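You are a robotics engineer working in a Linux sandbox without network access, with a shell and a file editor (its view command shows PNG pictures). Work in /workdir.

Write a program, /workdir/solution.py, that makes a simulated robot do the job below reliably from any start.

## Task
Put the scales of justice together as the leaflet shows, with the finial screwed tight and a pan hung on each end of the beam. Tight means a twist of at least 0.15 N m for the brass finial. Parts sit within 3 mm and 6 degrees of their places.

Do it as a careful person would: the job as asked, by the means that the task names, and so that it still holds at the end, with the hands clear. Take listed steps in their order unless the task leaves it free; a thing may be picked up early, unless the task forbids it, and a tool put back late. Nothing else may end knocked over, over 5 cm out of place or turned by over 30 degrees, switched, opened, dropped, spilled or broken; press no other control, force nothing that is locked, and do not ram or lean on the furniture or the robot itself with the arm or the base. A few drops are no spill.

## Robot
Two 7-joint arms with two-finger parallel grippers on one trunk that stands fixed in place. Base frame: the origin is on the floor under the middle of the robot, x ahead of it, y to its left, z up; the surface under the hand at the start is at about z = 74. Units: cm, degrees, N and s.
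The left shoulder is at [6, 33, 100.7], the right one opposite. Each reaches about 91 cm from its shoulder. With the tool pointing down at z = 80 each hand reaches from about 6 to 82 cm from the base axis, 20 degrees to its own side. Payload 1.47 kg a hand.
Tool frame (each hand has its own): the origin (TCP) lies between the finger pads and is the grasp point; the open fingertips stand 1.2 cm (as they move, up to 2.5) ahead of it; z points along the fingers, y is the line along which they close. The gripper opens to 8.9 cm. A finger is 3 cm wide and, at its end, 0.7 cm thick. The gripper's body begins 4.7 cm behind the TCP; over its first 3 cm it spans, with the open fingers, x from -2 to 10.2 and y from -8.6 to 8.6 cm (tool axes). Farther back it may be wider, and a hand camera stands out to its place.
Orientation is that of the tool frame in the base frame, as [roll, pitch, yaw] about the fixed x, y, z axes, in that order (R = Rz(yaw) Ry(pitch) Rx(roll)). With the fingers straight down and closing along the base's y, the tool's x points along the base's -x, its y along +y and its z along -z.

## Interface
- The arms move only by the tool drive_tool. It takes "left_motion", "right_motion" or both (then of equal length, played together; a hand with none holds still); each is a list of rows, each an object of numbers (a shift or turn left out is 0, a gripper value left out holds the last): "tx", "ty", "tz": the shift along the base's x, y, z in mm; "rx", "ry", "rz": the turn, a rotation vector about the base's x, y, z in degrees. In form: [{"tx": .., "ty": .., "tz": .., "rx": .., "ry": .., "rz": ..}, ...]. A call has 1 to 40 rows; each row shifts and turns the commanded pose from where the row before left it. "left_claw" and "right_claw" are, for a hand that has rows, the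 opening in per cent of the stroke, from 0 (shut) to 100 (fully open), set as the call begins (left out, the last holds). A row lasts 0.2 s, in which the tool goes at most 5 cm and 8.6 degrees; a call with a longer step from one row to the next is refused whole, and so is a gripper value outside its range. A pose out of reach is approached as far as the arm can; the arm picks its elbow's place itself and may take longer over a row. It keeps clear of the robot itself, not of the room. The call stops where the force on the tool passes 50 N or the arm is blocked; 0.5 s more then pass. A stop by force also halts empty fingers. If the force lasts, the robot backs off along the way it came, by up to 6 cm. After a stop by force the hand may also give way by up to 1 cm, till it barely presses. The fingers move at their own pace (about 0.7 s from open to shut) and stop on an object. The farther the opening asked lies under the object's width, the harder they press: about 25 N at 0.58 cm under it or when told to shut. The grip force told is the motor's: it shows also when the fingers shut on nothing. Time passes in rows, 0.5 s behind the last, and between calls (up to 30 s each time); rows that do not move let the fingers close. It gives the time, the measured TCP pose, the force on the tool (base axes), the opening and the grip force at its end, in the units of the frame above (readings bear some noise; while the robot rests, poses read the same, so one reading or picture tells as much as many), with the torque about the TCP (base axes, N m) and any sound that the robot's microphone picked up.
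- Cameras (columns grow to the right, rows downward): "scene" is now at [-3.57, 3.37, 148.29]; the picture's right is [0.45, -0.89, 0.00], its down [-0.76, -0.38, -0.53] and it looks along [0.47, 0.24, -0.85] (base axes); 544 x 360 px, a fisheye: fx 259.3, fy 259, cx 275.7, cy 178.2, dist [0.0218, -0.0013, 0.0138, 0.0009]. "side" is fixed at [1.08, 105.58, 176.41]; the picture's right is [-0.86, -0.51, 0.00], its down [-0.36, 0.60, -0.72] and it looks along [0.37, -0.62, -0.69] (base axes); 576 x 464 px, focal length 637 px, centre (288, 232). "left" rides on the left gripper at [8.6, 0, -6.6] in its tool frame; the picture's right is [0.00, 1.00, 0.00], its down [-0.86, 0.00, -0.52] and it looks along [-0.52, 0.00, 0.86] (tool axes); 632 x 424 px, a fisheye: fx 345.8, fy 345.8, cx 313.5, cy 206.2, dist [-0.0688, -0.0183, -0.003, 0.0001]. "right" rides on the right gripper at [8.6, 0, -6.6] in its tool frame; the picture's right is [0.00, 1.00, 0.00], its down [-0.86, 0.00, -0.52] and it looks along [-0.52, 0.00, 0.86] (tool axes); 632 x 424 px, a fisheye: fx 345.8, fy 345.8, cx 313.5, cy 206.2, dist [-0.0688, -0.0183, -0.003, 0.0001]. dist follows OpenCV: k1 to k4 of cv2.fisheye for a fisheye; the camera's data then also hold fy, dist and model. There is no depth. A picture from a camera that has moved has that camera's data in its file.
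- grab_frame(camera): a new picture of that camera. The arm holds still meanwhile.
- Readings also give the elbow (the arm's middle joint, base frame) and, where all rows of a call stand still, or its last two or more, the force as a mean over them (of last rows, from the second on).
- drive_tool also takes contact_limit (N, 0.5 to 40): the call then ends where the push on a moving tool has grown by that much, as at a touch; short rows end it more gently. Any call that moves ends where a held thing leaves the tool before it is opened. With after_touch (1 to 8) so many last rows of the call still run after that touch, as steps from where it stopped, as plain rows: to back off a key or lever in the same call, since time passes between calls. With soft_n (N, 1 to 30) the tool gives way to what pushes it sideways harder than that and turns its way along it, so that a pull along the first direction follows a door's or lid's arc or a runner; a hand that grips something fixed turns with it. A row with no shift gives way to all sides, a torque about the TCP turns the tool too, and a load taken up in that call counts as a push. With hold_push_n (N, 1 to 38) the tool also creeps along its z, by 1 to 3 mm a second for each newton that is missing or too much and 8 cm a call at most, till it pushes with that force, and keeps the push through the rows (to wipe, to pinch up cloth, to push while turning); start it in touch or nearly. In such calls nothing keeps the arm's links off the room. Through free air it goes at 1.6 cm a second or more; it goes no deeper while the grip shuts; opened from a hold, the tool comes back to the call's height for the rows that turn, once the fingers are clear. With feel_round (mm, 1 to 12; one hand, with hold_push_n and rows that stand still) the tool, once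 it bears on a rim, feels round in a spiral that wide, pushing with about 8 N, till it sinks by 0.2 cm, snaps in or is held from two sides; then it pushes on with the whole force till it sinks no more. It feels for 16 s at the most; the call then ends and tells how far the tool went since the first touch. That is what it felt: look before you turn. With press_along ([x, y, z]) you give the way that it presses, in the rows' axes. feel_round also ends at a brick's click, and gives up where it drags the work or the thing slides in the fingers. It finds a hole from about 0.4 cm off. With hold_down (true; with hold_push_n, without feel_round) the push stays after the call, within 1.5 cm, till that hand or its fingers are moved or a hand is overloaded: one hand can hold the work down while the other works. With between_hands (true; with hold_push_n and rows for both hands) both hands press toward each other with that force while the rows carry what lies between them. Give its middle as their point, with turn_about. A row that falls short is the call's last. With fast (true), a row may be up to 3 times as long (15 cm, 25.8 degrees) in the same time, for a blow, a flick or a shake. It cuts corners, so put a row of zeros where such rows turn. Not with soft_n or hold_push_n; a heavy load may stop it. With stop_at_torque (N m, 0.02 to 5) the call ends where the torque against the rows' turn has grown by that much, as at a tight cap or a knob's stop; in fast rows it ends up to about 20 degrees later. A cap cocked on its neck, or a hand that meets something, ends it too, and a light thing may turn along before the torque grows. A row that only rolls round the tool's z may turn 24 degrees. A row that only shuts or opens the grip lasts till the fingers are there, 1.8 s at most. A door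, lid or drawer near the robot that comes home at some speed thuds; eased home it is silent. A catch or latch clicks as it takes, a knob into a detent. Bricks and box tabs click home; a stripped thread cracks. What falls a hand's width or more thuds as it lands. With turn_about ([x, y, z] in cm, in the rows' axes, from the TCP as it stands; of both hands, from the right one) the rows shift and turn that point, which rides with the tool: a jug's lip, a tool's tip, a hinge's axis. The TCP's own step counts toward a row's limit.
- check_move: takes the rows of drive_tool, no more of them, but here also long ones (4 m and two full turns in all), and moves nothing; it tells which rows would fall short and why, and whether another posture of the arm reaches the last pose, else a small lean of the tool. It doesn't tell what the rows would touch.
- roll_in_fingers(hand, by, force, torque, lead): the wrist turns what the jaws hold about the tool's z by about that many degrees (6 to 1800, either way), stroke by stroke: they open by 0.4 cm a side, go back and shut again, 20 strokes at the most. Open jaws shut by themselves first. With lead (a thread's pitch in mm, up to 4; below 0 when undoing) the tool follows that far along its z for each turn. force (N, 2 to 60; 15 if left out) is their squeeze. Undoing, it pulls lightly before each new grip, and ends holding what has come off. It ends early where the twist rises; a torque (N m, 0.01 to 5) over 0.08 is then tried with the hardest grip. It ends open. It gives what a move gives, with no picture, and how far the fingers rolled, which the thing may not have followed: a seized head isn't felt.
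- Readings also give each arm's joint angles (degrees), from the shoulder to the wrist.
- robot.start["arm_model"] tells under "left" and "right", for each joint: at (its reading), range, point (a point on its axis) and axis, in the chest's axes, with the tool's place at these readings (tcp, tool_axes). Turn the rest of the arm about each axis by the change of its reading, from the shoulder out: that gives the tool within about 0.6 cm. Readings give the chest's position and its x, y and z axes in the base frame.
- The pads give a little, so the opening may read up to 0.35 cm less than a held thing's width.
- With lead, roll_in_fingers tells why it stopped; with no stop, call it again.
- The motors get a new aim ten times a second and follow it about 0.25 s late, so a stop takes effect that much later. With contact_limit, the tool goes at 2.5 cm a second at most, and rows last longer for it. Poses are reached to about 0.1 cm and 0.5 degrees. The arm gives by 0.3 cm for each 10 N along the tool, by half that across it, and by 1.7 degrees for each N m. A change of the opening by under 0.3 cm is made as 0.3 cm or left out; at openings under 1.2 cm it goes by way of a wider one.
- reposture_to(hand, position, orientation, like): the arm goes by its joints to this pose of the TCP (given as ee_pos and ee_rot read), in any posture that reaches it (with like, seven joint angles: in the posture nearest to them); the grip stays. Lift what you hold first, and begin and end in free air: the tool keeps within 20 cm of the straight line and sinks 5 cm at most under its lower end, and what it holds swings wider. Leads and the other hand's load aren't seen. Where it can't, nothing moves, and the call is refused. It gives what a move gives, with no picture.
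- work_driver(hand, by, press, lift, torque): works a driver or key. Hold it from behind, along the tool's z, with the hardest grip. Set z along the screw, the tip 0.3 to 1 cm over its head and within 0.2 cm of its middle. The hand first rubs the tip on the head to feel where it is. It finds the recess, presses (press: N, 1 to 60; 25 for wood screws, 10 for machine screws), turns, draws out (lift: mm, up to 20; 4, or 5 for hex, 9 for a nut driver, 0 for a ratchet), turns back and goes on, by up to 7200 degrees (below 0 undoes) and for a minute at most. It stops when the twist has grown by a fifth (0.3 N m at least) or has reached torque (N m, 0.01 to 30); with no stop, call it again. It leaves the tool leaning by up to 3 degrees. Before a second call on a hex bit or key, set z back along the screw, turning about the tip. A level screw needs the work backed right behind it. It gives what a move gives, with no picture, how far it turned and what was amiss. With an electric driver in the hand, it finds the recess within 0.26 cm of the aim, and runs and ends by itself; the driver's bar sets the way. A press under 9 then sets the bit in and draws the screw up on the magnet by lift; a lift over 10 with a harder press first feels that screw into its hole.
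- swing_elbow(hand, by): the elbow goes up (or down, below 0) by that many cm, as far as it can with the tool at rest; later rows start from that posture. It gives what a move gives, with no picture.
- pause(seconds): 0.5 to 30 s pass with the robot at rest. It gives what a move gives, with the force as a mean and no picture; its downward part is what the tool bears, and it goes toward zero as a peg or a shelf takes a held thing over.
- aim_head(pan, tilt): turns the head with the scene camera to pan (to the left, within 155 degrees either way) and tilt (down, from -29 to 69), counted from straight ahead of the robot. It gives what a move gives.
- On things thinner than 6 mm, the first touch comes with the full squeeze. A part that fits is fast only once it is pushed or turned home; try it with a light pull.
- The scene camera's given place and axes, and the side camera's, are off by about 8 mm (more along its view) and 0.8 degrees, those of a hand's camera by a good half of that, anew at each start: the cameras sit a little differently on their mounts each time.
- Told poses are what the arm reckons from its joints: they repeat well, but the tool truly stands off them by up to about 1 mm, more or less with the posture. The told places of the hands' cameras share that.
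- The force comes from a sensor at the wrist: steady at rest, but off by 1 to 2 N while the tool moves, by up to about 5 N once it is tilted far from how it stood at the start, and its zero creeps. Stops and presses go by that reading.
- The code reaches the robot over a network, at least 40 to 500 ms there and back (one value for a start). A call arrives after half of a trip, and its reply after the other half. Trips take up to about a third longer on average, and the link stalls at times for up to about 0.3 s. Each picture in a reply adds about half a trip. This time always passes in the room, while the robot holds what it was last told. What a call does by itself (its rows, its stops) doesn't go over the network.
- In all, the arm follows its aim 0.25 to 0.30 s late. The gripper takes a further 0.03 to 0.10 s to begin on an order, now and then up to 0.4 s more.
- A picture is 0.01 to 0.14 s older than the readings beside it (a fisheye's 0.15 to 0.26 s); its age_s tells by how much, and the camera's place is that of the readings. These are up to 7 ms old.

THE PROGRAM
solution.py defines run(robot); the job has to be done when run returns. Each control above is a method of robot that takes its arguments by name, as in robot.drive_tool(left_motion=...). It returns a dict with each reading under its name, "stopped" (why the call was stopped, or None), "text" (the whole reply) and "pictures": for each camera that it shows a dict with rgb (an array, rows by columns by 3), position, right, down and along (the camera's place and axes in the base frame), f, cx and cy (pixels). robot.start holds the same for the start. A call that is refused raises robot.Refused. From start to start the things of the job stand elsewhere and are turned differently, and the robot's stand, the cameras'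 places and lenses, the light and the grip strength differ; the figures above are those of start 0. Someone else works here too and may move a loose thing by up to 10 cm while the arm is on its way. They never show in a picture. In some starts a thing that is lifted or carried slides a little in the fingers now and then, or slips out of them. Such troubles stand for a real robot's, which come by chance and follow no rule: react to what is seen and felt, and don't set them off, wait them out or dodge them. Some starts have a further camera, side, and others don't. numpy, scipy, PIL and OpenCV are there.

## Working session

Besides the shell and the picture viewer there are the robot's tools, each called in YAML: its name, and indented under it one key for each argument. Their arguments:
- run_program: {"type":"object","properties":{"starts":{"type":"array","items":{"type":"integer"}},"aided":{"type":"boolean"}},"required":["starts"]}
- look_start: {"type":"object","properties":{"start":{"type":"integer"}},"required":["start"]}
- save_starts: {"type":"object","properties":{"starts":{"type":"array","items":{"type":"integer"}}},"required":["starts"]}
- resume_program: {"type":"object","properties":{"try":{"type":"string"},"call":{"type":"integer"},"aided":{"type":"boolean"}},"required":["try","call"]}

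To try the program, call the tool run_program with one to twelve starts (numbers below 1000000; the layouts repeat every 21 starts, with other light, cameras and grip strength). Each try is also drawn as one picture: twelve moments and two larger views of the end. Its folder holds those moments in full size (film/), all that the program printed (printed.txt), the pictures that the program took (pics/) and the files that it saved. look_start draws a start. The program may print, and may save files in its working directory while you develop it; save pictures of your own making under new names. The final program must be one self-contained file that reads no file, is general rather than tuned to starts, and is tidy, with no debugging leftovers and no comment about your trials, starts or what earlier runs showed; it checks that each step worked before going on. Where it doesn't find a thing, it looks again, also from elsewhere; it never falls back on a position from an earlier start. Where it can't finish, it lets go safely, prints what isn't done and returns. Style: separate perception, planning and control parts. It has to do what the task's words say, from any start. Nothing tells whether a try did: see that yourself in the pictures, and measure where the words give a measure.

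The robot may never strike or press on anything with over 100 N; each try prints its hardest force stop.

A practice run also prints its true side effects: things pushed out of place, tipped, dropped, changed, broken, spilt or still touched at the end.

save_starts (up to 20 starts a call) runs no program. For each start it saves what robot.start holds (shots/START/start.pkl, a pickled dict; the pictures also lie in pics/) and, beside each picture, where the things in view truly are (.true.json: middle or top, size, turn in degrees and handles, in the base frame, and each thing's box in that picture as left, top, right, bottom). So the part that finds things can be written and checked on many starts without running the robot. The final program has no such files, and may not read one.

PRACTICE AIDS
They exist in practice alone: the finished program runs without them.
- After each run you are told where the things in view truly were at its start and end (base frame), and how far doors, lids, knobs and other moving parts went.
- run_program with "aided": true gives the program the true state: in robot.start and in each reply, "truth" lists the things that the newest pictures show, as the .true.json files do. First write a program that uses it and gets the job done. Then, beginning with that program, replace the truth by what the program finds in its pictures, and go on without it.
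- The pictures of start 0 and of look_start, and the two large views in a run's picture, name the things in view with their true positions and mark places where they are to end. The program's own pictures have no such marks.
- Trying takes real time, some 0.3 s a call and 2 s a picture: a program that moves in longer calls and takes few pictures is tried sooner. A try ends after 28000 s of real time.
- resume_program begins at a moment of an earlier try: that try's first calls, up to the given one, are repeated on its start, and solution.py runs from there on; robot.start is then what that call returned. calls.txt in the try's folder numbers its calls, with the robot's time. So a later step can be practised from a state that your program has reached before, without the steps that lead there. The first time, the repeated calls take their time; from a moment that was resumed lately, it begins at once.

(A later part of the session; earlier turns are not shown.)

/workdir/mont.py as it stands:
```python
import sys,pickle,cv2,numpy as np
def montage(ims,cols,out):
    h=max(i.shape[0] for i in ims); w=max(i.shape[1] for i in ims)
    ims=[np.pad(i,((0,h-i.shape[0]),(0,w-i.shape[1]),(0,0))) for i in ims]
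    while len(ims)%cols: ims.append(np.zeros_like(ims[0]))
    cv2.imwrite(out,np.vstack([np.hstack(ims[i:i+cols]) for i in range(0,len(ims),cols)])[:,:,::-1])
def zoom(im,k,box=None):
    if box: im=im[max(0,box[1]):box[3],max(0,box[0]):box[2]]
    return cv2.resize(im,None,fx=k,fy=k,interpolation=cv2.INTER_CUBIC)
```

```bash
cd /workdir; ls; ls src runs; wc -l src/* *.py; cat src/a_geometry.py src/b_shapes.py
```

```text
base.py
dev.py
exp1.py
exp2.py
fit1.py
fit2.py
fitdev.py
kin.py
mont.py
pics
rect.py
runs
shots
solution.py
src
start0
t.py
v
runs:
003_start0
004_start1

src:
a_geometry.py
b_shapes.py
c_vision.py
   43 src/a_geometry.py
  214 src/b_shapes.py
  271 src/c_vision.py
   45 base.py
   20 dev.py
   25 exp1.py
   36 exp2.py
   48 fit1.py
   21 fit2.py
  102 fitdev.py
   47 kin.py
    9 mont.py
   15 rect.py
  128 solution.py
   30 t.py
 1054 total
import itertools

import cv2
import numpy as np
from scipy.spatial.transform import Rotation

X, Y, Z = np.eye(3)


def unit(v):
    v = np.asarray(v, float)
    return v / (np.linalg.norm(v, axis=-1, keepdims=True) + 1e-12)


def pose(R=np.eye(3), p=(0, 0, 0)):
    T = np.eye(4)
    T[:3, :3], T[:3, 3] = R, p
    return T


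def shift(x=0.0, y=0.0, z=0.0):
    return pose(p=(x, y, z))


def turn(axis, degrees):
    return pose(Rotation.from_rotvec(unit(axis) * np.radians(degrees)).as_matrix())


def inv(T):
    return pose(T[:3, :3].T, -T[:3, :3].T @ T[:3, 3])


def apply(T, points):
    return np.asarray(points, float) @ T[:3, :3].T + T[:3, 3]


def twist(v):
    """The pose for a small shift (cm) and rotation vector (rad)."""
    return pose(Rotation.from_rotvec(v[3:]).as_matrix(), v[:3])


def untwist(T):
    return np.r_[T[:3, 3], Rotation.from_matrix(T[:3, :3]).as_rotvec()]
# ---------------------------------------------------------------------------
# Shapes of the parts (cm; each has its origin in the middle of its underside)
# ---------------------------------------------------------------------------

STEP_TOP = 2.95          # upper step of the plinth
ROD_TOP = 14.8           # shoulder between the flat rod and its threaded stud
STUD_TOP = 16.4
COLUMN_HEIGHT = 11.0
BEAM_HEIGHT = 0.87
PIN_SPAN = 8.5           # from the middle of the beam to a pin
PIN_TOP = 2.5
BOSS_BOTTOM, BOSS_TOP = 7.5, 8.6
FINIAL_DRUM, FINIAL_HEIGHT = 1.7, 3.8


def circle(count):
    angle = np.arange(count) * 2 * np.pi / max(count, 1)
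    return np.c_[np.cos(angle), np.sin(angle), np.zeros(count)]


def segment(a, b, count):
    """Sample points on a straight edge and its direction at each."""
    a, b = np.array(a, float), np.array(b, float)
    steps = (np.arange(count)[:, None] + 1) / (count + 1)
    return a + steps * (b - a), np.tile(unit(b - a), (count, 1))


def joined(edges):
    return np.vstack([p for p, _ in edges]), np.vstack([t for _, t in edges])


class Prism:
    """An upright convex prism; samples are per long, short and upright edge."""

    def __init__(self, outline, low, high, samples=(0, 0, 0)):
        outline = np.array(outline, float)
        following = np.roll(outline, -1, axis=0)
        side = unit(following - outline)
        normals = np.c_[side[:, 1], -side[:, 0], np.zeros(len(side))]
        self.normals = np.vstack([normals, Z, -Z])
        self.offsets = np.r_[(normals[:, :2] * outline).sum(1), high, -low]
        self.corners = np.array([(*p, z) for p in outline for z in (low, high)])
        edges = []
        for i, (a, b) in enumerate(zip(outline, following)):
            edges += [segment((*a, z), (*b, z), samples[i % 2]) for z in (low, high)]
            edges.append(segment((*a, low), (*a, high), samples[2]))
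        self.edges = joined(edges)

    def contour(self, eye):
        return self.edges


def rectangle(length, width):
    return np.array([(-1, -1), (1, -1), (1, 1), (-1, 1)]) * (length / 2, width / 2)


class Cone:
    """A cone frustum; samples are per side line, rims per end circle."""

    def __init__(self, a, b, radius_a, radius_b, samples=0, rims=(0, 0)):
        self.a, self.b = np.array(a, float), np.array(b, float)
        self.radii, self.samples = (radius_a, radius_b), samples
        w = unit(self.b - self.a)
        u = unit(np.cross(w, X if abs(w[0]) < 0.9 else Y))
        self.axes = np.array([u, np.cross(w, u), w])
        self.slope = (radius_b - radius_a) / np.linalg.norm(self.b - self.a)
        spokes = circle(16) @ self.axes
        normals = unit(spokes - self.slope * w)
        self.normals = np.vstack([normals, w, -w])
        self.offsets = np.r_[(normals * (self.a + 0.98 * radius_a * spokes)).sum(1), w @ self.b, -w @ self.a]
        self.corners = np.vstack([self.a + radius_a * spokes, self.b + radius_b * spokes])
        rings = [circle(count) @ self.axes for count in rims]
        self.rims = (np.vstack([self.a + radius_a * rings[0], self.b + radius_b * rings[1]]),
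                     np.cross(w, np.vstack(rings)))

    def contour(self, eye):
        x, y, h = self.axes @ (eye - self.a)
        cosine = (self.radii[0] + self.slope * h) / (np.hypot(x, y) + 1e-9)
        edges = [self.rims]
        if abs(cosine) < 0.95:
            for angle in np.arctan2(y, x) + np.array([1, -1]) * np.arccos(cosine):
                spoke = np.cos(angle) * self.axes[0] + np.sin(angle) * self.axes[1]
                edges.append(segment(self.a + self.radii[0] * spoke, self.b + self.radii[1] * spoke, self.samples))
        return joined(edges)


def drum(low, high, radius_low, radius_high, samples=0, rims=(0, 0), x=0.0):
    return Cone((x, 0, low), (x, 0, high), radius_low, radius_high, samples, rims)


def round_hole(radius, z, count):
    return radius * circle(count) + z * Z, np.cross(Z, circle(count))


def slot_hole(length, width, z):
    corners = rectangle(length, width)
    return joined([segment((*corners[i], z), (*corners[(i + 1) % 4], z), (8, 4)[i % 2]) for i in range(4)])


class Shape:
    """A union of convex solids, with the outlines of the holes in them."""

    def __init__(self, solids, holes=()):
        self.solids, self.holes = solids, list(holes)
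        self.corners = np.vstack([solid.corners for solid in solids])
        self.middle = (self.corners.min(0) + self.corners.max(0)) / 2
        self.radius = np.linalg.norm(self.corners - self.middle, axis=1).max()

    def contour(self, eye):
        return joined([solid.contour(eye) for solid in self.solids] + self.holes)

    def hides(self, eye, points):
        """Which points the shape covers, seen from the eye."""
        hidden = np.zeros(len(points), bool)
        for solid in self.solids:
            rate = (points - eye) @ solid.normals.T
            rate[np.abs(rate) < 1e-9] = 1e-9
            crossing = (solid.offsets - 0.01 - solid.normals @ eye) / rate
            enter = np.where(rate < 0, crossing, 0).max(1)
            leave = np.where(rate > 0, crossing, 1).min(1)
            hidden |= enter < np.minimum(leave, 1)
        return hidden

    def distance(self, points):
        """A lower bound on each point's distance from the shape."""
        return np.min([(points @ s.normals.T - s.offsets).max(-1) for s in self.solids], axis=0)


def beam_half(side):
    x = side * PIN_SPAN
    arm = side * np.array([(1.45, -0.65), (8.3, -0.38), (8.3, 0.38), (1.45, 0.65)])
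    return [Prism(arm, 0, BEAM_HEIGHT, (20, 0, 0)),
            drum(0, BEAM_HEIGHT, 0.61, 0.61, 2, (20, 20), x),
            drum(BEAM_HEIGHT, 2.1, 0.2, 0.2, 5, x=x),
            drum(2.1, PIN_TOP, 0.2, 0.08, 1, (0, 4), x)]


SHAPES = {
    "plinth": Shape([Prism(rectangle(13.57, 8.93), 0, 1.93, (36, 24, 4)),
                     Prism(rectangle(8.94, 5.94), 1.93, STEP_TOP, (24, 16, 1)),
                     Prism(rectangle(1.0, 0.49), STEP_TOP, ROD_TOP, (4, 2, 36)),
                     drum(ROD_TOP, STUD_TOP, 0.225, 0.225, 6, (0, 10))]),
    "column": Shape([drum(0, 0.53, 1.97, 1.97, 1, (48, 48)),
                     drum(0.53, 1.2, 1.97, 1.27, 2),
                     drum(1.2, 8.9, 1.275, 1.275, 24),
                     drum(8.9, 9.5, 1.15, 1.15, 1),
                     drum(9.5, 10.43, 1.15, 1.645, 2),
                     drum(10.43, COLUMN_HEIGHT, 1.645, 1.645, 2, (48, 48))],
                    [round_hole(0.57, COLUMN_HEIGHT, 20), round_hole(0.57, 0, 20)]),
    "beam": Shape([Prism(rectangle(2.92, 1.95), 0, BEAM_HEIGHT, (10, 7, 2))] + beam_half(1) + beam_half(-1),
                  [slot_hole(1.02, 0.52, BEAM_HEIGHT), slot_hole(1.02, 0.52, 0)]),
    "finial": Shape([drum(0, FINIAL_DRUM, 1.225, 1.225, 10, (40, 40)),
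                     drum(FINIAL_DRUM, 2.1, 0.9, 0.55),
                     drum(2.1, 2.74, 0.58, 0.9, 3),
                     drum(2.74, 3.4, 0.9, 0.51, 3),
                     drum(3.4, 3.84, 0.51, 0.05, 2)],
                    [round_hole(0.26, 0, 10)]),
    "pan": Shape([drum(0, 0.84, 2.4, 3.4, 0, (0, 80)),
                  drum(BOSS_BOTTOM, BOSS_TOP, 1.09, 1.09, 4, (36, 36))]
                 + [Cone((0, side * 3.23, 0.84), (0, side * 1.09, 7.9), 0.118, 0.118, 20) for side in (1, -1)],
                 [round_hole(0.29, BOSS_TOP, 14)]),
}


def leaflet_shape(width=42.5, lean=15.0, height=26.6):
    """The leaflet's stand: a wedge behind its lower edge, which lies along y."""
    wedge = Prism([(0, 0), (lean + 2, 0), (lean + 2, height), (lean, height)], -width / 2, width / 2)
    upright = turn(X, 90)
    wedge.normals, wedge.corners = apply(upright, wedge.normals), apply(upright, wedge.corners)
    return Shape([wedge])


SHAPES["leaflet"] = leaflet_shape()


def fingertip(opening):
    """How far the fingertips stand ahead of the TCP; they swing on links."""
    return -2.97 + np.sqrt(5.47 ** 2 - (opening - 1.9) ** 2 / 4)


def block(x, y, z, samples=(0, 0, 0)):
    (x0, x1), (y0, y1) = sorted(x), sorted(y)
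    return Prism([(x0, y0), (x1, y0), (x1, y1), (x0, y1)], *z, samples)


FD = dict(g=0.0, pw=1.45, pt=0.13, pl=0.1, lw=1.5, lt=0.63, tl=0.0, bw=0.8, bt=1.3, bl=0.9)


def finger_shape(opening, d=FD):
    """The two fingers as the hand's own camera sees them: pad, plate and back."""
    tip, gap = fingertip(opening), opening / 2 + d['g']
    solids = []
    for side in (1, -1):
        solids += [block((-d['pw'], d['pw']), side * (gap + np.array([0, d['pt']])), (tip - 3.8, tip - d['pl']), (12, 0, 14)),
                   block((-d['lw'], d['lw']), side * (gap + np.array([d['pt'], d['lt']])), (tip - 3.9, tip - d['tl']), (0, 4, 14)),
                   block((-d['bw'], d['bw']), side * (gap + np.array([d['lt'], d['bt']])), (tip - 3.9, tip - d['bl']), (0, 2, 8))]
    return Shape(solids)


def hand_shape(opening, margin=0.0):
    """The whole hand in its tool frame, grown by a margin."""
    tip, gap = fingertip(opening), opening / 2
    knuckle = 5.6 + 0.36 * opening
    boxes = [((-3.0, 3.3), (-5.3, 5.3), (-8.0, -4.7)),
             ((-3.8, 3.8), (-5.3, 5.3), (-16.0, -8.0)),
             ((-5.9, -3.0), (-1.9, 1.9), (-12.2, -7.7)),
             ((-4.5, 4.5), (-4.5, 4.5), (-26.0, -16.0))]
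    for side in (1, -1):
        boxes += [((-1.55, 1.55), sorted((side * gap, side * (gap + 0.65))), (tip - 3.9, tip)),
                  ((-0.85, 0.85), sorted((side * (gap + 0.6), side * (gap + 1.35))), (tip - 3.9, tip - 0.6)),
                  ((-1.55, 1.55), sorted((side * gap, side * (gap + 2.2))), (-4.7, tip - 3.8)),
                  ((-0.8, 0.8), sorted((side * (gap + 2), side * knuckle)), (-8.0, tip - 4.8))]
    grow = np.array([-margin, margin])
    return Shape([block(*(np.array(span) + grow for span in box)) for box in boxes])
```

```bash
cd /workdir; cat src/c_vision.py; cat base.py kin.py dev.py
```

```text
# ---------------------------------------------------------------------------
# Perception: pictures and their cameras
# ---------------------------------------------------------------------------

HANDS = ("left", "right")
NOMINAL_TABLE = 74.0
COLOUR = {"plinth": "marble", "leaflet": "paper"}


class Calibration:
    """What is known of both hand cameras' mounts and of the table's height."""

    def __init__(self):
        self.mean = np.r_[np.zeros(12), NOMINAL_TABLE]
        self.information = np.diag(np.r_[[0.6] * 3, [0.008] * 3, [0.6] * 3, [0.008] * 3, 0.3] ** -2.0)

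    @staticmethod
    def slot(hand):
        return slice(6 * HANDS.index(hand), 6 * HANDS.index(hand) + 6)

    @property
    def table(self):
        return self.mean[12]


class View:
    """A picture with its lens, its camera's place and maps of its colours."""

    def __init__(self, name, picture, calibration, hands):
        self.name, self.calibration, self.hands = name, calibration, hands
        self.rgb = np.asarray(picture["rgb"])[..., :3]
        self.size = np.array(self.rgb.shape[1::-1])
        self.focal = np.array([picture["f"], picture.get("fy", picture["f"])])
        self.centre = np.array([picture["cx"], picture["cy"]])
        self.bend = np.asarray(picture["dist"])
        u, _, vt = np.linalg.svd(np.column_stack([picture[k] for k in ("right", "down", "along")]))
        self.told = pose(u @ vt, picture["position"])
        self.smooth = cv2.GaussianBlur(self.rgb.astype(np.float32), (0, 0), 0.6)
        self.maps = self._colour_maps()

    @property
    def pose(self):
        if self.name not in HANDS:
            return self.told
        return self.told @ twist(self.calibration.mean[Calibration.slot(self.name)])

    def _bent(self, angle):
        return angle * np.polyval(np.r_[self.bend[::-1], 1], angle * angle)

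    def image(self, points):
        """Pixels of points given in the camera's frame."""
        radius = np.hypot(points[..., 0], points[..., 1]) + 1e-12
        angle = np.arctan2(radius, points[..., 2])
        bent = self._bent(np.minimum(angle, 1.35)) + np.maximum(angle - 1.35, 0)
        return self.centre + self.focal * points[..., :2] * (bent / radius)[..., None]

    def project(self, points):
        return self.image(apply(inv(self.pose), points))

    def cast(self, pixels, height):
        """Where the rays through these pixels meet a level plane."""
        flat = (np.asarray(pixels, float) - self.centre) / self.focal
        bent = np.linalg.norm(flat, axis=-1, keepdims=True) + 1e-12
        angles = np.linspace(0, 1.35, 200)
        angle = np.interp(bent, self._bent(angles), angles)
        camera = self.pose
        ray = np.concatenate([flat / bent * np.sin(angle), np.cos(angle)], -1) @ camera[:3, :3].T
        return camera[:3, 3] + ray * ((height - camera[2, 3]) / np.minimum(ray[..., 2], -1e-3))[..., None]

    def shows(self, pixels, margin=0):
        inside = ((pixels >= margin) & (pixels <= self.size - 1 - margin)).all(-1)
        return inside & (np.linalg.norm((pixels - self.centre) / self.focal, axis=-1) < 0.93)

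    def sample(self, layer, pixels):
        grid = pixels.astype(np.float32).reshape(len(pixels), -1, 2)
        values = cv2.remap(layer, grid[..., 0], grid[..., 1], cv2.INTER_LINEAR, borderMode=cv2.BORDER_REPLICATE)
        return values.reshape(pixels.shape[:-1] + layer.shape[2:])

    def silhouette(self, shape, T):
        """The pixel outlines of a shape's solids."""
        to_camera = inv(self.pose) @ T
        outlines = []
        for solid in shape.solids:
            corners = solid.corners
            if shape.radius > 12:
                corners = np.vstack([(1 - t) * corners[:, None] + t * corners for t in (0.25, 0.5)]).reshape(-1, 3)
            pixels = self.image(apply(to_camera, corners))
            outlines.append(cv2.convexHull(pixels.astype(np.float32))[:, 0])
        return outlines

    def mask(self, shape, T, grow=0):
        return paint(self.silhouette(shape, T), np.zeros(2), self.size, grow)

    def _colour_maps(self):
        """Maps from 0 to 1 for each material, judged against the table's own tint."""
        soft = cv2.GaussianBlur(self.rgb.astype(np.float32), (0, 0), 0.9)
        red, green, blue = np.moveaxis(np.log(soft + 8), -1, 0)
        yellowness, redness, light = green - blue, red - green, soft.mean(-1)
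        spots = np.stack(np.meshgrid(np.arange(30, 85, 1.5), np.arange(-35, 68, 1.5), NOMINAL_TABLE), -1).reshape(-1, 3)
        pixels = self.project(spots)
        pixels = pixels[self.shows(pixels)].astype(int)
        if len(pixels) < 50:
            pixels = np.argwhere(light[::8, ::8] > 50)[:, ::-1] * 8
        tints = np.array([layer[pixels[:, 1], pixels[:, 0]] for layer in (yellowness, redness, light)]).T
        tints = tints[tints[:, 2] > 0.5 * np.median(tints[:, 2])]
        warmth = tints[:, 0] + tints[:, 1]
        tint = np.median(tints[warmth < np.percentile(warmth, 15) + 0.07], axis=0)
        yellowness, redness, light = yellowness - tint[0], redness - tint[1], light / tint[2]
        warmth = yellowness + redness

        def above(layer, level, width):
            return np.clip((layer - level) / width + 0.5, 0, 1).astype(np.float32)

        lit = above(light, 0.15, 0.1)
        brass = above(warmth, 0.45, 0.3) * above(yellowness, 0.05, 0.1) * above(redness, 0.08, 0.1) * lit
        marble = above(yellowness - redness, 0.085, 0.05) * above(yellowness, 0.06, 0.05) * (1 - brass) * lit
        table = above(-warmth, -0.085, 0.05) * above(-yellowness, -0.06, 0.05) * above(yellowness, -0.15, 0.05) * above(light, 0.35, 0.1)
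        paper = above(warmth, 0.1, 0.06) * above(light, 1.05, 0.2)
        return {"brass": brass, "marble": marble, "table": table, "paper": paper, "dark": above(-light, -0.6, 0.4)}


def paint(outlines, origin, size, grow=0):
    canvas = np.zeros(tuple(size[::-1]), np.uint8)
    for outline in outlines:
        cv2.fillConvexPoly(canvas, np.round((outline - origin) * 16).astype(np.int32), 1, shift=4)
    if grow:
        canvas = cv2.dilate(canvas, cv2.getStructuringElement(cv2.MORPH_ELLIPSE, (2 * grow + 1,) * 2))
    return canvas


# ---------------------------------------------------------------------------
# Perception: fitting shapes to the edges in pictures
# ---------------------------------------------------------------------------

ARM_SLACK = np.r_[[0.04] * 3, [0.001] * 3]       # how far a told hand pose may be off
NO_SLACK = np.full(6, 1e-6)
EDGE_NOISE = 1.0                                 # px, allowing for neighbours that err alike


class Body:
    """Pieces that move as one, with the doubt about their pose.

    The doubt is a shift (cm) and a turn (rad) in the axes of a frame."""

    def __init__(self, pieces, frame, doubt, grounded=False):
        self.start, self.frame, self.doubt, self.grounded = list(pieces), frame, np.asarray(doubt, float), grounded
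        self.motion = np.eye(4)
        self.support = self.edges = 0
        self.spread = None

    @property
    def pieces(self):
        return [(shape, colour, self.motion @ T) for shape, colour, T in self.start]


class Trace:
    """A piece's visible outline in a view, with the picture sampled across it."""

    def __init__(self, view, camera, piece, screens, reach):
        shape, self.colour, T = piece
        eye = apply(inv(T), camera[:3, 3])
        points, tangents = shape.contour(eye)
        to_camera = inv(camera) @ T
        keep = view.shows(view.image(apply(to_camera, points)), 4) & ~shape.hides(eye, points)
        for other, place in screens:
            keep[keep] = ~other.hides(apply(inv(place), camera[:3, 3]), apply(inv(place) @ T, points[keep]))
        points, tangents = points[keep], tangents[keep]
        across = unit(np.cross(tangents, points - eye))
        behind = [shape.hides(eye, eye + 4 * (points + side * 0.07 * across - eye)) for side in (1, -1)]
        self.inward = behind[0].astype(int) - behind[1]
        self.world, self.local = apply(T, points), apply(to_camera, points)
        self.pixels = view.image(self.local)
        rates = np.stack([view.image(self.local + 0.01 * axis) - self.pixels for axis in np.eye(3)], -1) / 0.01
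        along = unit(np.einsum("nij,nj->ni", rates, tangents @ to_camera[:3, :3].T))
        self.normals = along[:, ::-1] * (1, -1)
        self.gradient = np.einsum("ni,nij->nj", self.normals, rates)
        self.inward = self.inward * np.sign((self.gradient * (across @ to_camera[:3, :3].T)).sum(1))
        self.steps = np.arange(-reach - 1, reach + 1.1, 0.5)
        self.strength = self._strength(view, along) if len(points) else np.zeros((0, len(self.steps)))

    def _strength(self, view, along):
        steps = np.r_[self.steps[0] - 0.5, self.steps, self.steps[-1] + 0.5]
        grid = (self.pixels[:, None, None] + steps[:, None, None] * self.normals[:, None, None]
                + np.array([-1, 0, 1])[:, None] * along[:, None, None])
        colours = view.sample(view.smooth, grid).mean(2)
        change = colours[:, 2:] - colours[:, :-2]
        light = change.mean(2, keepdims=True)
        strength = np.sqrt(light[..., 0] ** 2 + 3 * ((change - light) ** 2).sum(2))
        material = np.pad(view.sample(view.maps[self.colour], grid[:, :, 1]), ((0, 0), (3, 3)), mode="edge")
        entering = (material[:, 8:] - material[:, :-8]) * self.inward[:, None]
        self.belief = np.where(self.inward[:, None] != 0, np.clip(0.4 + entering, 0.15, 1.0), 0.6)
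        if self.colour == "dark":
            self.belief *= (self.inward != 0)[:, None] * (entering > 0.3)
        return strength

    def best_shift(self, reach):
        """The shift in the picture that lays most of the outline on edges."""
        span = np.arange(-reach, reach + 0.1, 0.5 if reach < 10 else 1.0)
        shifts = np.stack(np.meshgrid(span, span), -1).reshape(-1, 2)
        shifts = shifts[np.linalg.norm(shifts, axis=1) <= reach]
        index = np.round((self.normals @ shifts.T - self.steps[0]) * 2).astype(int)
        return shifts, np.take_along_axis(np.sqrt(self.strength) * self.belief, index, 1).sum(0)

    def offsets(self, shift_px, width):
        """Each sample's distance to its edge in px, and a weight for it."""
        s = self.strength
        peak = (s[:, 1:-1] >= s[:, 2:]) & (s[:, 1:-1] > s[:, :-2]) & (s[:, 1:-1] > 4)
        near = np.exp(-0.5 * ((self.steps[1:-1] - (self.normals @ shift_px)[:, None]) / width) ** 2)
        merit = peak * np.sqrt(s[:, 1:-1]) * self.belief[:, 1:-1] * near
        rows, best = np.arange(len(s)), merit.argmax(1) + 1
        before, top, after = s[rows, best - 1], s[rows, best], s[rows, best + 1]
        offset = self.steps[best] + 0.25 * (before - after) / np.minimum(before - 2 * top + after, -1e-6)
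        return offset, (merit.max(1) > 0.05) * np.minimum(1, top / 20)


def adjust(bodies, views, screens=(), slack=None, reaches=(8, 5, 3, 2, 2, 2), learn=False):
    """Move the bodies so that their outlines lie on the edges in the views.

    Screens are other (shape, pose) pairs that may hide them. Each view's camera
    may give by its slack; with learn the mounts and the table's height are
    improved as well."""
    calibration = views[0].calibration
    slack = slack or [ARM_SLACK] * len(views)
    first_body = 13 + 6 * len(views)
    prior = np.diag(np.r_[np.zeros(13), np.concatenate(list(slack) + [b.doubt for b in bodies]) ** -2.0])
    prior[:13, :13] = calibration.information if learn else np.eye(13) * 1e12
    state = np.zeros(len(prior))
    for reach in reaches:
        normal, pull = prior.copy(), -prior @ state
        for body in bodies:
            body.support = body.edges = 0
        for v, view in enumerate(views):
            mount, own = Calibration.slot(view.name), slice(13 + 6 * v, 19 + 6 * v)
            camera = view.pose @ twist(state[mount] + state[own])
            hands = [(hand_shape(opening, 0.1), tool) for tool, opening in view.hands.values()]
            for b, body in enumerate(bodies):
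                traces = []
                for i, piece in enumerate(body.pieces):
                    others = [(s, T) for o in bodies for j, (s, _, T) in enumerate(o.pieces) if (o, j) != (body, i)]
                    hiding = others + list(screens) + (hands if piece[1] != "dark" else [])
                    traces.append(Trace(view, camera, piece, hiding, reach))
                traces = [t for t in traces if len(t.pixels) > 5]
                jump = np.zeros(2)
                if reach > 2 and traces:
                    votes = [t.best_shift(reach) for t in traces]
                    jump = votes[0][0][np.argmax(sum(merit for _, merit in votes))]
                for trace in traces:
                    offset, weight = trace.offsets(jump, 1.5 + 0.1 * reach)
                    body.edges += len(offset)
                    body.support += np.sum((weight > 0) & (np.abs(offset) < 1.0))
                    weight = weight / (1 + ((offset - trace.normals @ jump) / (0.25 * reach)) ** 2) / EDGE_NOISE ** 2
                    rates = np.zeros((len(offset), len(state)))
                    rates[:, mount] = rates[:, own] = -np.c_[trace.gradient, np.cross(trace.local, trace.gradient)]
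                    gradient = trace.gradient @ camera[:3, :3].T
                    frame = body.frame @ shift(*state[first_body + 6 * b:][:3])
                    framed = gradient @ frame[:3, :3]
                    rates[:, first_body + 6 * b:][:, :6] = np.c_[framed, np.cross(apply(inv(frame), trace.world), framed)]
                    rates[:, 12] = gradient[:, 2] * body.grounded
                    normal += rates.T @ (rates * weight[:, None])
                    pull += rates.T @ (weight * offset)
        state += np.linalg.solve(normal, pull)
        for b, body in enumerate(bodies):
            moved = body.frame @ twist(state[first_body + 6 * b:][:6]) @ inv(body.frame)
            body.motion = shift(z=state[12] * body.grounded) @ moved
    covariance = np.linalg.inv(normal)
    for b, body in enumerate(bodies):
        body.spread = np.sqrt(np.diag(covariance)[first_body + 6 * b:][:6])
    if learn and all(body.support > 0.4 * body.edges > 0 for body in bodies):
        calibration.mean += state[:13]
        calibration.information = np.linalg.inv(covariance[:13, :13])
    return state
import numpy as np, cv2, pickle, os
from scipy.spatial.transform import Rotation as Rot
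def Rof(e): return Rot.from_euler('xyz',e,degrees=True).as_matrix()
def Eof(R): return Rot.from_matrix(R).as_euler('xyz',degrees=True)
def unit(v): v=np.asarray(v,float); return v/np.linalg.norm(v)
def frame(z,x):
    z=unit(z); x=np.asarray(x,float); x=unit(x-z*(x@z)); return np.column_stack([x,np.cross(z,x),z])
def down(yaw,tilt=0):
    a=np.radians(yaw); t=np.radians(tilt)
    h=np.array([np.cos(a),np.sin(a),0]); 
    return frame(h*np.sin(t)+np.array([0,0,-np.cos(t)]), -h*np.cos(t)+np.array([0,0,-np.sin(t)]))
CAMP=np.array([8.6,0,-6.6]); CAMA=unit([-0.52,0,0.86])
class Bot:
    def __init__(s,robot):
        s.r=robot; s.last=robot.start; s.log=[]
    def pose(s,h): return np.array(s.last[h+'_ee_pos']),Rof(s.last[h+'_ee_rot'])
    def call(s,name,**k):
        r=getattr(s.r,name)(**k)
        if 'left_ee_pos' in r: s.last=r
        return r
    def rows(s,h,p,R,step=4.0,turn=8.0,n=None):
        p0,R0=s.pose(h)
        d=np.asarray(p)-p0; w=Rot.from_matrix(R@R0.T).as_rotvec(degrees=True)
        n=n or max(1,int(np.ceil(max(np.linalg.norm(d)/step,np.linalg.norm(w)/turn))))
        return [dict(tx=d[0]*10/n,ty=d[1]*10/n,tz=d[2]*10/n,rx=w[0]/n,ry=w[1]/n,rz=w[2]/n) for _ in range(n)]
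    def move(s,h,p,R=None,claw=None,step=4.0,turn=8.0,**k):
        if R is None: R=s.pose(h)[1]
        rows=s.rows(h,p,R,step,turn)
        if claw is not None: k[h+'_claw']=claw
        for i in range(0,len(rows),40):
            r=s.call('drive_tool',**{h+'_motion':rows[i:i+40]},**k)
        p1,R1=s.pose(h)
        print('move',h,np.round(p,2),'err',np.round(p1-p,2),round(np.degrees(Rot.from_matrix(R1@R.T).magnitude()),2),'F',r[h+'_contact_force'],'w',r[h+'_grip_width'],'stop',r['stopped'],'J',r[h+'_joint angles'],'pics',list(r.get('pictures',{})))
        return r
    def grab(s,c,tag=''):
        r=s.call('grab_frame',camera=c)
        p=dict(r['pictures'][c]); p['tag']=tag; p['cam']=c; p['truth']=r.get('truth')
        if c in('left','right'): p['tcp']=s.pose(c)
        s.log.append(p); return p
    def look(s,h,target,dist,R,tag=''):
        cam=np.asarray(target)-R@CAMA*dist
        s.move(h,cam-R@CAMP,R)
        s.call('pause',seconds=0.5)
        return s.grab(h,tag)
    def dump(s,name='log.pkl'): pickle.dump(s.log,open(name,'wb'))
class Kin:
    def __init__(s,start,h):
        m=start['arm_model'][h]; C=np.array(start['chest axes']).T; c=np.array(start['chest position'])
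        s.at=np.array(m['at']); s.lo,s.hi=np.array(m['range']).T
        s.pt=np.array(m['point'])@C.T+c; s.ax=np.array([unit(a) for a in m['axis']])@C.T
        s.tcp=C@np.array(m['tcp'])+c; u,_,vt=np.linalg.svd(C@np.array(m['tool_axes']).T); s.R=u@vt
        s.K=np.array([[[0,-a[2],a[1]],[a[2],0,-a[0]],[-a[1],a[0],0]] for a in s.ax]); s.K2=s.K@s.K
    def fk(s,q):
        q=np.atleast_2d(q); a=np.radians(q-s.at); n=len(q)
        R=np.tile(np.eye(3),(n,1,1)); t=np.zeros((n,3)); P=[];A=[]
        for i in range(7):
            P.append(R@s.pt[i]+t); A.append(R@s.ax[i])
            J=np.eye(3)+np.sin(a[:,i,None,None])*s.K[i]+(1-np.cos(a[:,i,None,None]))*s.K2[i]
            R=R@J; t=P[-1]-R@s.pt[i]
        return R@s.tcp+t,R@s.R,np.stack(P,1),np.stack(A,1)
    def ik(s,p,R,q,margin=6,it=60):
        q=np.array(np.atleast_2d(q),float)
        for _ in range(it):
            pp,RR,P,A=s.fk(q)
            e=np.hstack([p-pp,20*Rot.from_matrix(R@RR.transpose(0,2,1)).as_rotvec()])
            J=np.concatenate([np.cross(A,pp[:,None]-P),20*A],2)
            d=(J@np.linalg.solve(J.transpose(0,2,1)@J+1.0*np.eye(6),e[...,None]))[...,0]
            d=np.degrees(d); d*=np.minimum(1,25/(np.abs(d).max(1,keepdims=True)+1e-9))
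            q=np.clip(q+d,s.lo+margin,s.hi-margin)
        return q,np.linalg.norm(e,axis=1)
    def best(s,p,R,q0):
        rng=np.random.default_rng(0)
        Q=np.vstack([q0,rng.uniform(s.lo,s.hi,(60,7))])
        q,e=s.ik(p,R,Q); P=s.fk(q)[2]
        c=np.abs(q-q0).sum(1)+20*np.maximum(0,108-P[:,3,2])+1e5*(e>0.05)
        i=c.argmin(); return q[i] if e[i]<0.05 else None
def goto(b,h,p,R):
    k=Kin(b.r.start,h); q=k.best(np.asarray(p,float),R,np.array(b.last[h+'_joint angles']))
    if q is None: print('no ik',p); return False
    try:
        r=b.call('reposture_to',hand=h,position=[float(v) for v in p],orientation=[float(v) for v in Eof(R)],like=[float(v) for v in q])
    except b.r.Refused as e:
        print('refused',p,e); return False
    p1,R1=b.pose(h)
    print('goto',h,np.round(p,1),'err',np.round(p1-p,2),round(np.degrees(Rot.from_matrix(R1@R.T).magnitude()),2),r['stopped'],np.round(q),r[h+'_joint angles'],r['time_s'])
    return True
def view(b,h,target,dist,R,tag,up=106):
    p=np.asarray(target)-R@CAMA*dist-R@CAMP
    p0,R0=b.pose(h)
    if p0[2]<up-1: b.move(h,[p0[0]-(p0[0]>70)*5,p0[1],up])
    if goto(b,h,[p[0]-(p[0]>65)*6,p[1],max(up,p[2])],R):
        b.move(h,p,R); b.call('pause',seconds=0.5); b.grab(h,tag)
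import pickle,glob,json,time,sys
for f in sorted(glob.glob('/workdir/src/*.py')): exec(compile(open(f).read(),f,'exec'))
sys.path.insert(0,'/workdir')
from mont import *
np.set_printoptions(precision=3,suppress=True,linewidth=170)
def overlay(view,pieces,box=True,size=620,screens=(),camera=None):
    cam=view.pose if camera is None else camera; pts=[];found=[]
    hands=[(hand_shape(o,0.1),t) for t,o in view.hands.values()]
    for i,p in enumerate(pieces):
        t=Trace(view,cam,p,[(s,T) for j,(s,_,T) in enumerate(pieces) if j!=i]+list(screens)+(hands if p[1]!='dark' else []),2)
        if len(t.pixels)==0: continue
        o,w=t.offsets(np.zeros(2),1.7); pts.append(t.pixels); found.append((t.pixels+t.normals*o[:,None])[w>0])
    if not pts: return view.rgb
    pts=np.vstack(pts); found=np.vstack(found)
    lo=np.maximum(pts.min(0)-10,0).astype(int); hi=np.minimum(pts.max(0)+10,view.size).astype(int)
    if not box: lo=np.zeros(2,int); hi=view.size
    k=min(8,size/max(hi-lo)); im=zoom(view.rgb,k,(*lo,*hi))
    for P,c in ((found,(0,255,0)),(pts,(255,0,0))):
        for a in P: cv2.circle(im,tuple(((a-lo+.5)*k-.5).round().astype(int).tolist()),1,c,-1)
    return im
```

View /workdir/start0/pics/000_side.png

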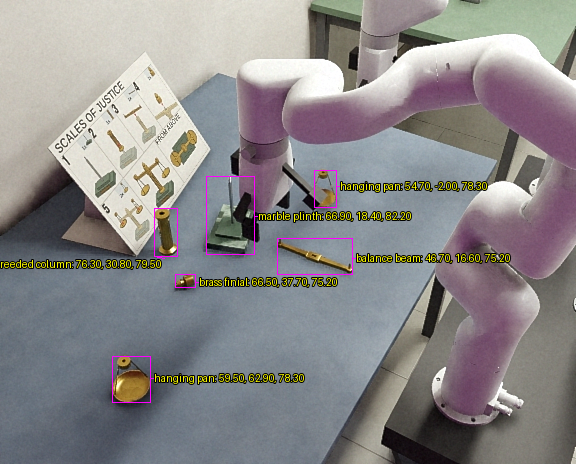

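```bash
cd /workdir; cat mont.py; cat exp2.py; python3 -c "
import json,glob
for s in range(21):
    th={}
    L=[]
    for f in glob.glob(f'shots/{s}/pics/*.true.json'):
        d=json.load(open(f))
        for t in d['things'] if isinstance(d,dict) else d:
            k=(t['name'],tuple(t['centre']))
            th[k]=t
    print(s,'; '.join(f\"{k[0].split()[-1][:4]} {k[1][0]:.0f},{k[1][1]:.0f},{t['yaw']}\" for k,t in sorted(th.items())))
"; cat shots/0/pics/*side*.true.json
```

```text
import sys,pickle,cv2,numpy as np
def montage(ims,cols,out):
    h=max(i.shape[0] for i in ims); w=max(i.shape[1] for i in ims)
    ims=[np.pad(i,((0,h-i.shape[0]),(0,w-i.shape[1]),(0,0))) for i in ims]
    while len(ims)%cols: ims.append(np.zeros_like(ims[0]))
    cv2.imwrite(out,np.vstack([np.hstack(ims[i:i+cols]) for i in range(0,len(ims),cols)])[:,:,::-1])
def zoom(im,k,box=None):
    if box: im=im[max(0,box[1]):box[3],max(0,box[0]):box[2]]
    return cv2.resize(im,None,fx=k,fy=k,interpolation=cv2.INTER_CUBIC)
def run(robot):
    b=Bot(robot)
    b.move('right',[35,-35,108],down(-20))
    h='left'
    P=[59.0,25.1]
    for yaw,tilt,z,d in [(0,0,80,27),(-90,0,80,27),(180,0,80,27),(90,0,80,27),(22,25,86,20),(-68,25,86,20),(-68,45,88,19),(22,45,88,19),(-158,-10,86,22)]:
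        view(b,h,P+[z],d,down(yaw,tilt),'plinth')
    for yaw,tilt,z,d in [(0,0,81,20),(180,0,81,20),(0,45,81,22),(-90,40,82,20)]:
        view(b,h,[57.7,39,z],d,down(yaw,tilt),'column')
    for yaw,tilt,z,d in [(0,0,79,19),(180,0,79,19),(64,30,80,18),(-26,45,80,20)]:
        view(b,h,[42.3,24.2,z],d,down(yaw,tilt),'pan')
    for yaw,tilt,z,d in [(14,0,75.2,15),(194,0,75.2,15),(104,20,75.2,17),(14,-25,75.2,15)]:
        view(b,h,[69,59.1,z],d,down(yaw,tilt),'finial')
    p0,R0=b.pose(h); b.move(h,[60,55,105]); goto(b,h,[45,40,105],down(0))
    h='right'
    for yaw,tilt,z,d in [(-17,0,75,20),(163,0,75,20),(73,-10,75,20),(-17,25,75,22),(-107,-10,75,20)]:
        view(b,h,[57.7,-1.6,z],d,down(yaw,tilt),'beam')
    b.dump()
    b.move(h,[45,-20,108])
    # gripper as seen by the other hand
    goto(b,'left',[50,12,108],down(-90))
    view(b,'right',[50,12,111],24,down(90,59),'grip',up=105)
    for c in (100,60,30,15,0):
        b.call('drive_tool',left_motion=[{}]*5,left_claw=c); print(c,b.last['left_grip_width'],b.last['left_gripper_force'])
        for cam in('right','left'):
            p=b.grab(cam,'grip'); p['w']=b.last['left_grip_width']; p['other']=b.pose('left')
    goto(b,'left',[50,12,108],down(0))
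    for c in (0,30,100):
        b.call('drive_tool',left_motion=[{}]*5,left_claw=c)
        p=b.grab('right','grip'); p['w']=b.last['left_grip_width']; p['other']=b.pose('left')
    # small steps
    for d in [0.2]*4+[-0.2]*4+[0.5]*2+[-1]*2:
        r=b.call('drive_tool',left_motion=[{'tx':d}]); print(d,r['left_ee_pos'],r['left_ee_rot'],r['time_s'])
    for d in range(4):
        r=b.call('drive_tool',left_motion=[{}]); print(r['left_ee_pos'],r['left_ee_rot'],r['time_s'])
    b.dump()
0 beam 47,17,3.0; fini 66,38,56.0; pan 55,-2,138.0; pan 60,63,-24.0; plin 67,18,-72.0; colu 76,31,-131.0
1 beam 58,-2,73.0; fini 69,59,104.0; pan 42,24,-116.0; pan 74,27,-65.0; plin 59,25,112.0; colu 58,39,55.0
2 beam 70,-6,145.0; fini 49,17,-136.0; pan 76,19,-119.0; pan 77,32,-74.0; plin 47,-7,146.0; colu 80,44,61.0
3 beam 66,0,-41.0; fini 77,29,-13.0; pan 44,-15,-26.0; pan 53,11,86.0; plin 51,32,-134.0; colu 72,13,-125.0
4 beam 61,-6,104.0; fini 62,53,-1.0; pan 48,18,-33.0; pan 72,41,85.0; plin 66,13,-96.0; colu 72,31,-142.0
5 beam 67,-5,168.0; fini 53,25,134.0; pan 59,34,-142.0; pan 66,-25,-56.0; plin 76,20,98.0; colu 71,8,5.0
6 beam 71,-4,85.0; fini 80,14,76.0; pan 57,37,-1.0; pan 62,-3,-38.0; plin 65,21,159.0; colu 46,24,150.0
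7 beam 44,6,-154.0; fini 68,38,127.0; pan 47,-11,-79.0; pan 54,32,-88.0; plin 70,2,91.0; colu 76,23,-10.0
8 beam 69,-12,-145.0; fini 61,42,83.0; pan 62,-30,-35.0; pan 78,29,44.0; plin 60,11,-63.0; colu 80,12,-24.0
9 beam 70,-8,-81.0; fini 40,25,14.0; pan 48,30,147.0; pan 58,-16,143.0; plin 57,6,-1.0; colu 56,17,136.0
10 beam 73,-12,-101.0; fini 62,24,106.0; pan 60,-23,-54.0; pan 67,37,-84.0; plin 67,11,93.0; colu 62,-14,-134.0
11 beam 64,-18,-148.0; fini 73,43,90.0; pan 74,31,97.0; pan 79,4,-95.0; plin 64,18,158.0; colu 44,29,103.0
12 beam 70,12,-7.0; fini 47,18,80.0; pan 62,-8,46.0; pan 70,51,138.0; plin 67,26,8.0; colu 57,9,-103.0
13 beam 82,-4,96.0; fini 62,29,-58.0; pan 57,-6,-129.0; pan 75,28,56.0; plin 64,11,-162.0; colu 51,13,100.0
14 beam 54,-19,141.0; fini 63,24,156.0; pan 69,-1,113.0; pan 76,9,81.0; plin 54,12,136.0; colu 73,26,-65.0
15 beam 78,-5,85.0; fini 58,6,-74.0; pan 54,26,164.0; pan 57,-8,79.0; plin 69,12,162.0; colu 71,24,-61.0
16 beam 71,-7,120.0; fini 67,12,149.0; pan 47,20,-180.0; pan 53,-25,53.0; plin 54,-8,80.0; colu 66,30,146.0
17 beam 53,-14,14.0; fini 56,46,-151.0; pan 65,46,94.0; pan 69,9,-1.0; plin 65,31,110.0; colu 54,38,92.0
18 beam 75,-12,108.0; fini 53,13,128.0; pan 61,-25,92.0; pan 73,23,-8.0; plin 68,5,-9.0; colu 68,33,103.0
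19 beam 47,-1,146.0; fini 48,12,-165.0; pan 68,24,-83.0; pan 70,-26,-167.0; plin 36,20,-39.0; colu 56,11,-52.0
20 beam 45,8,-178.0; fini 64,43,-55.0; pan 65,33,-74.0; pan 70,-15,-60.0; plin 64,14,17.0; colu 56,44,65.0
{"time_s": 0.0, "things": [{"name": "marble plinth", "centre": [66.9, 18.4, 82.2], "size": [13.6, 9.0, 16.4], "yaw": -72.0, "tilt": 0, "foot_top_z": [74.0, 90.4], "box": [206, 176, 254, 254]}, {"name": "reeded column", "centre": [76.3, 30.8, 79.5], "size": [4.0, 4.0, 11.0], "yaw": -131.0, "tilt": 0, "foot_top_z": [74.0, 85.0], "box": [154, 208, 177, 256]}, {"name": "balance beam", "centre": [46.7, 16.6, 75.2], "size": [18.3, 2.0, 2.5], "yaw": 3.0, "tilt": 0, "foot_top_z": [74.0, 76.5], "box": [277, 238, 352, 274]}, {"name": "hanging pan", "centre": [59.5, 62.9, 78.3], "size": [6.8, 6.9, 8.6], "yaw": -24.0, "tilt": 0, "foot_top_z": [74.0, 82.6], "box": [112, 356, 150, 402]}, {"name": "hanging pan", "centre": [54.7, -2.0, 78.3], "size": [6.8, 6.9, 8.6], "yaw": 138.0, "tilt": 0, "foot_top_z": [74.0, 82.6], "box": [314, 170, 336, 207]}, {"name": "brass finial", "centre": [66.5, 37.7, 75.2], "size": [2.5, 2.5, 3.8], "yaw": 56.0, "tilt": 90, "foot_top_z": [74.0, 76.5], "box": [175, 274, 195, 287]}]}
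```

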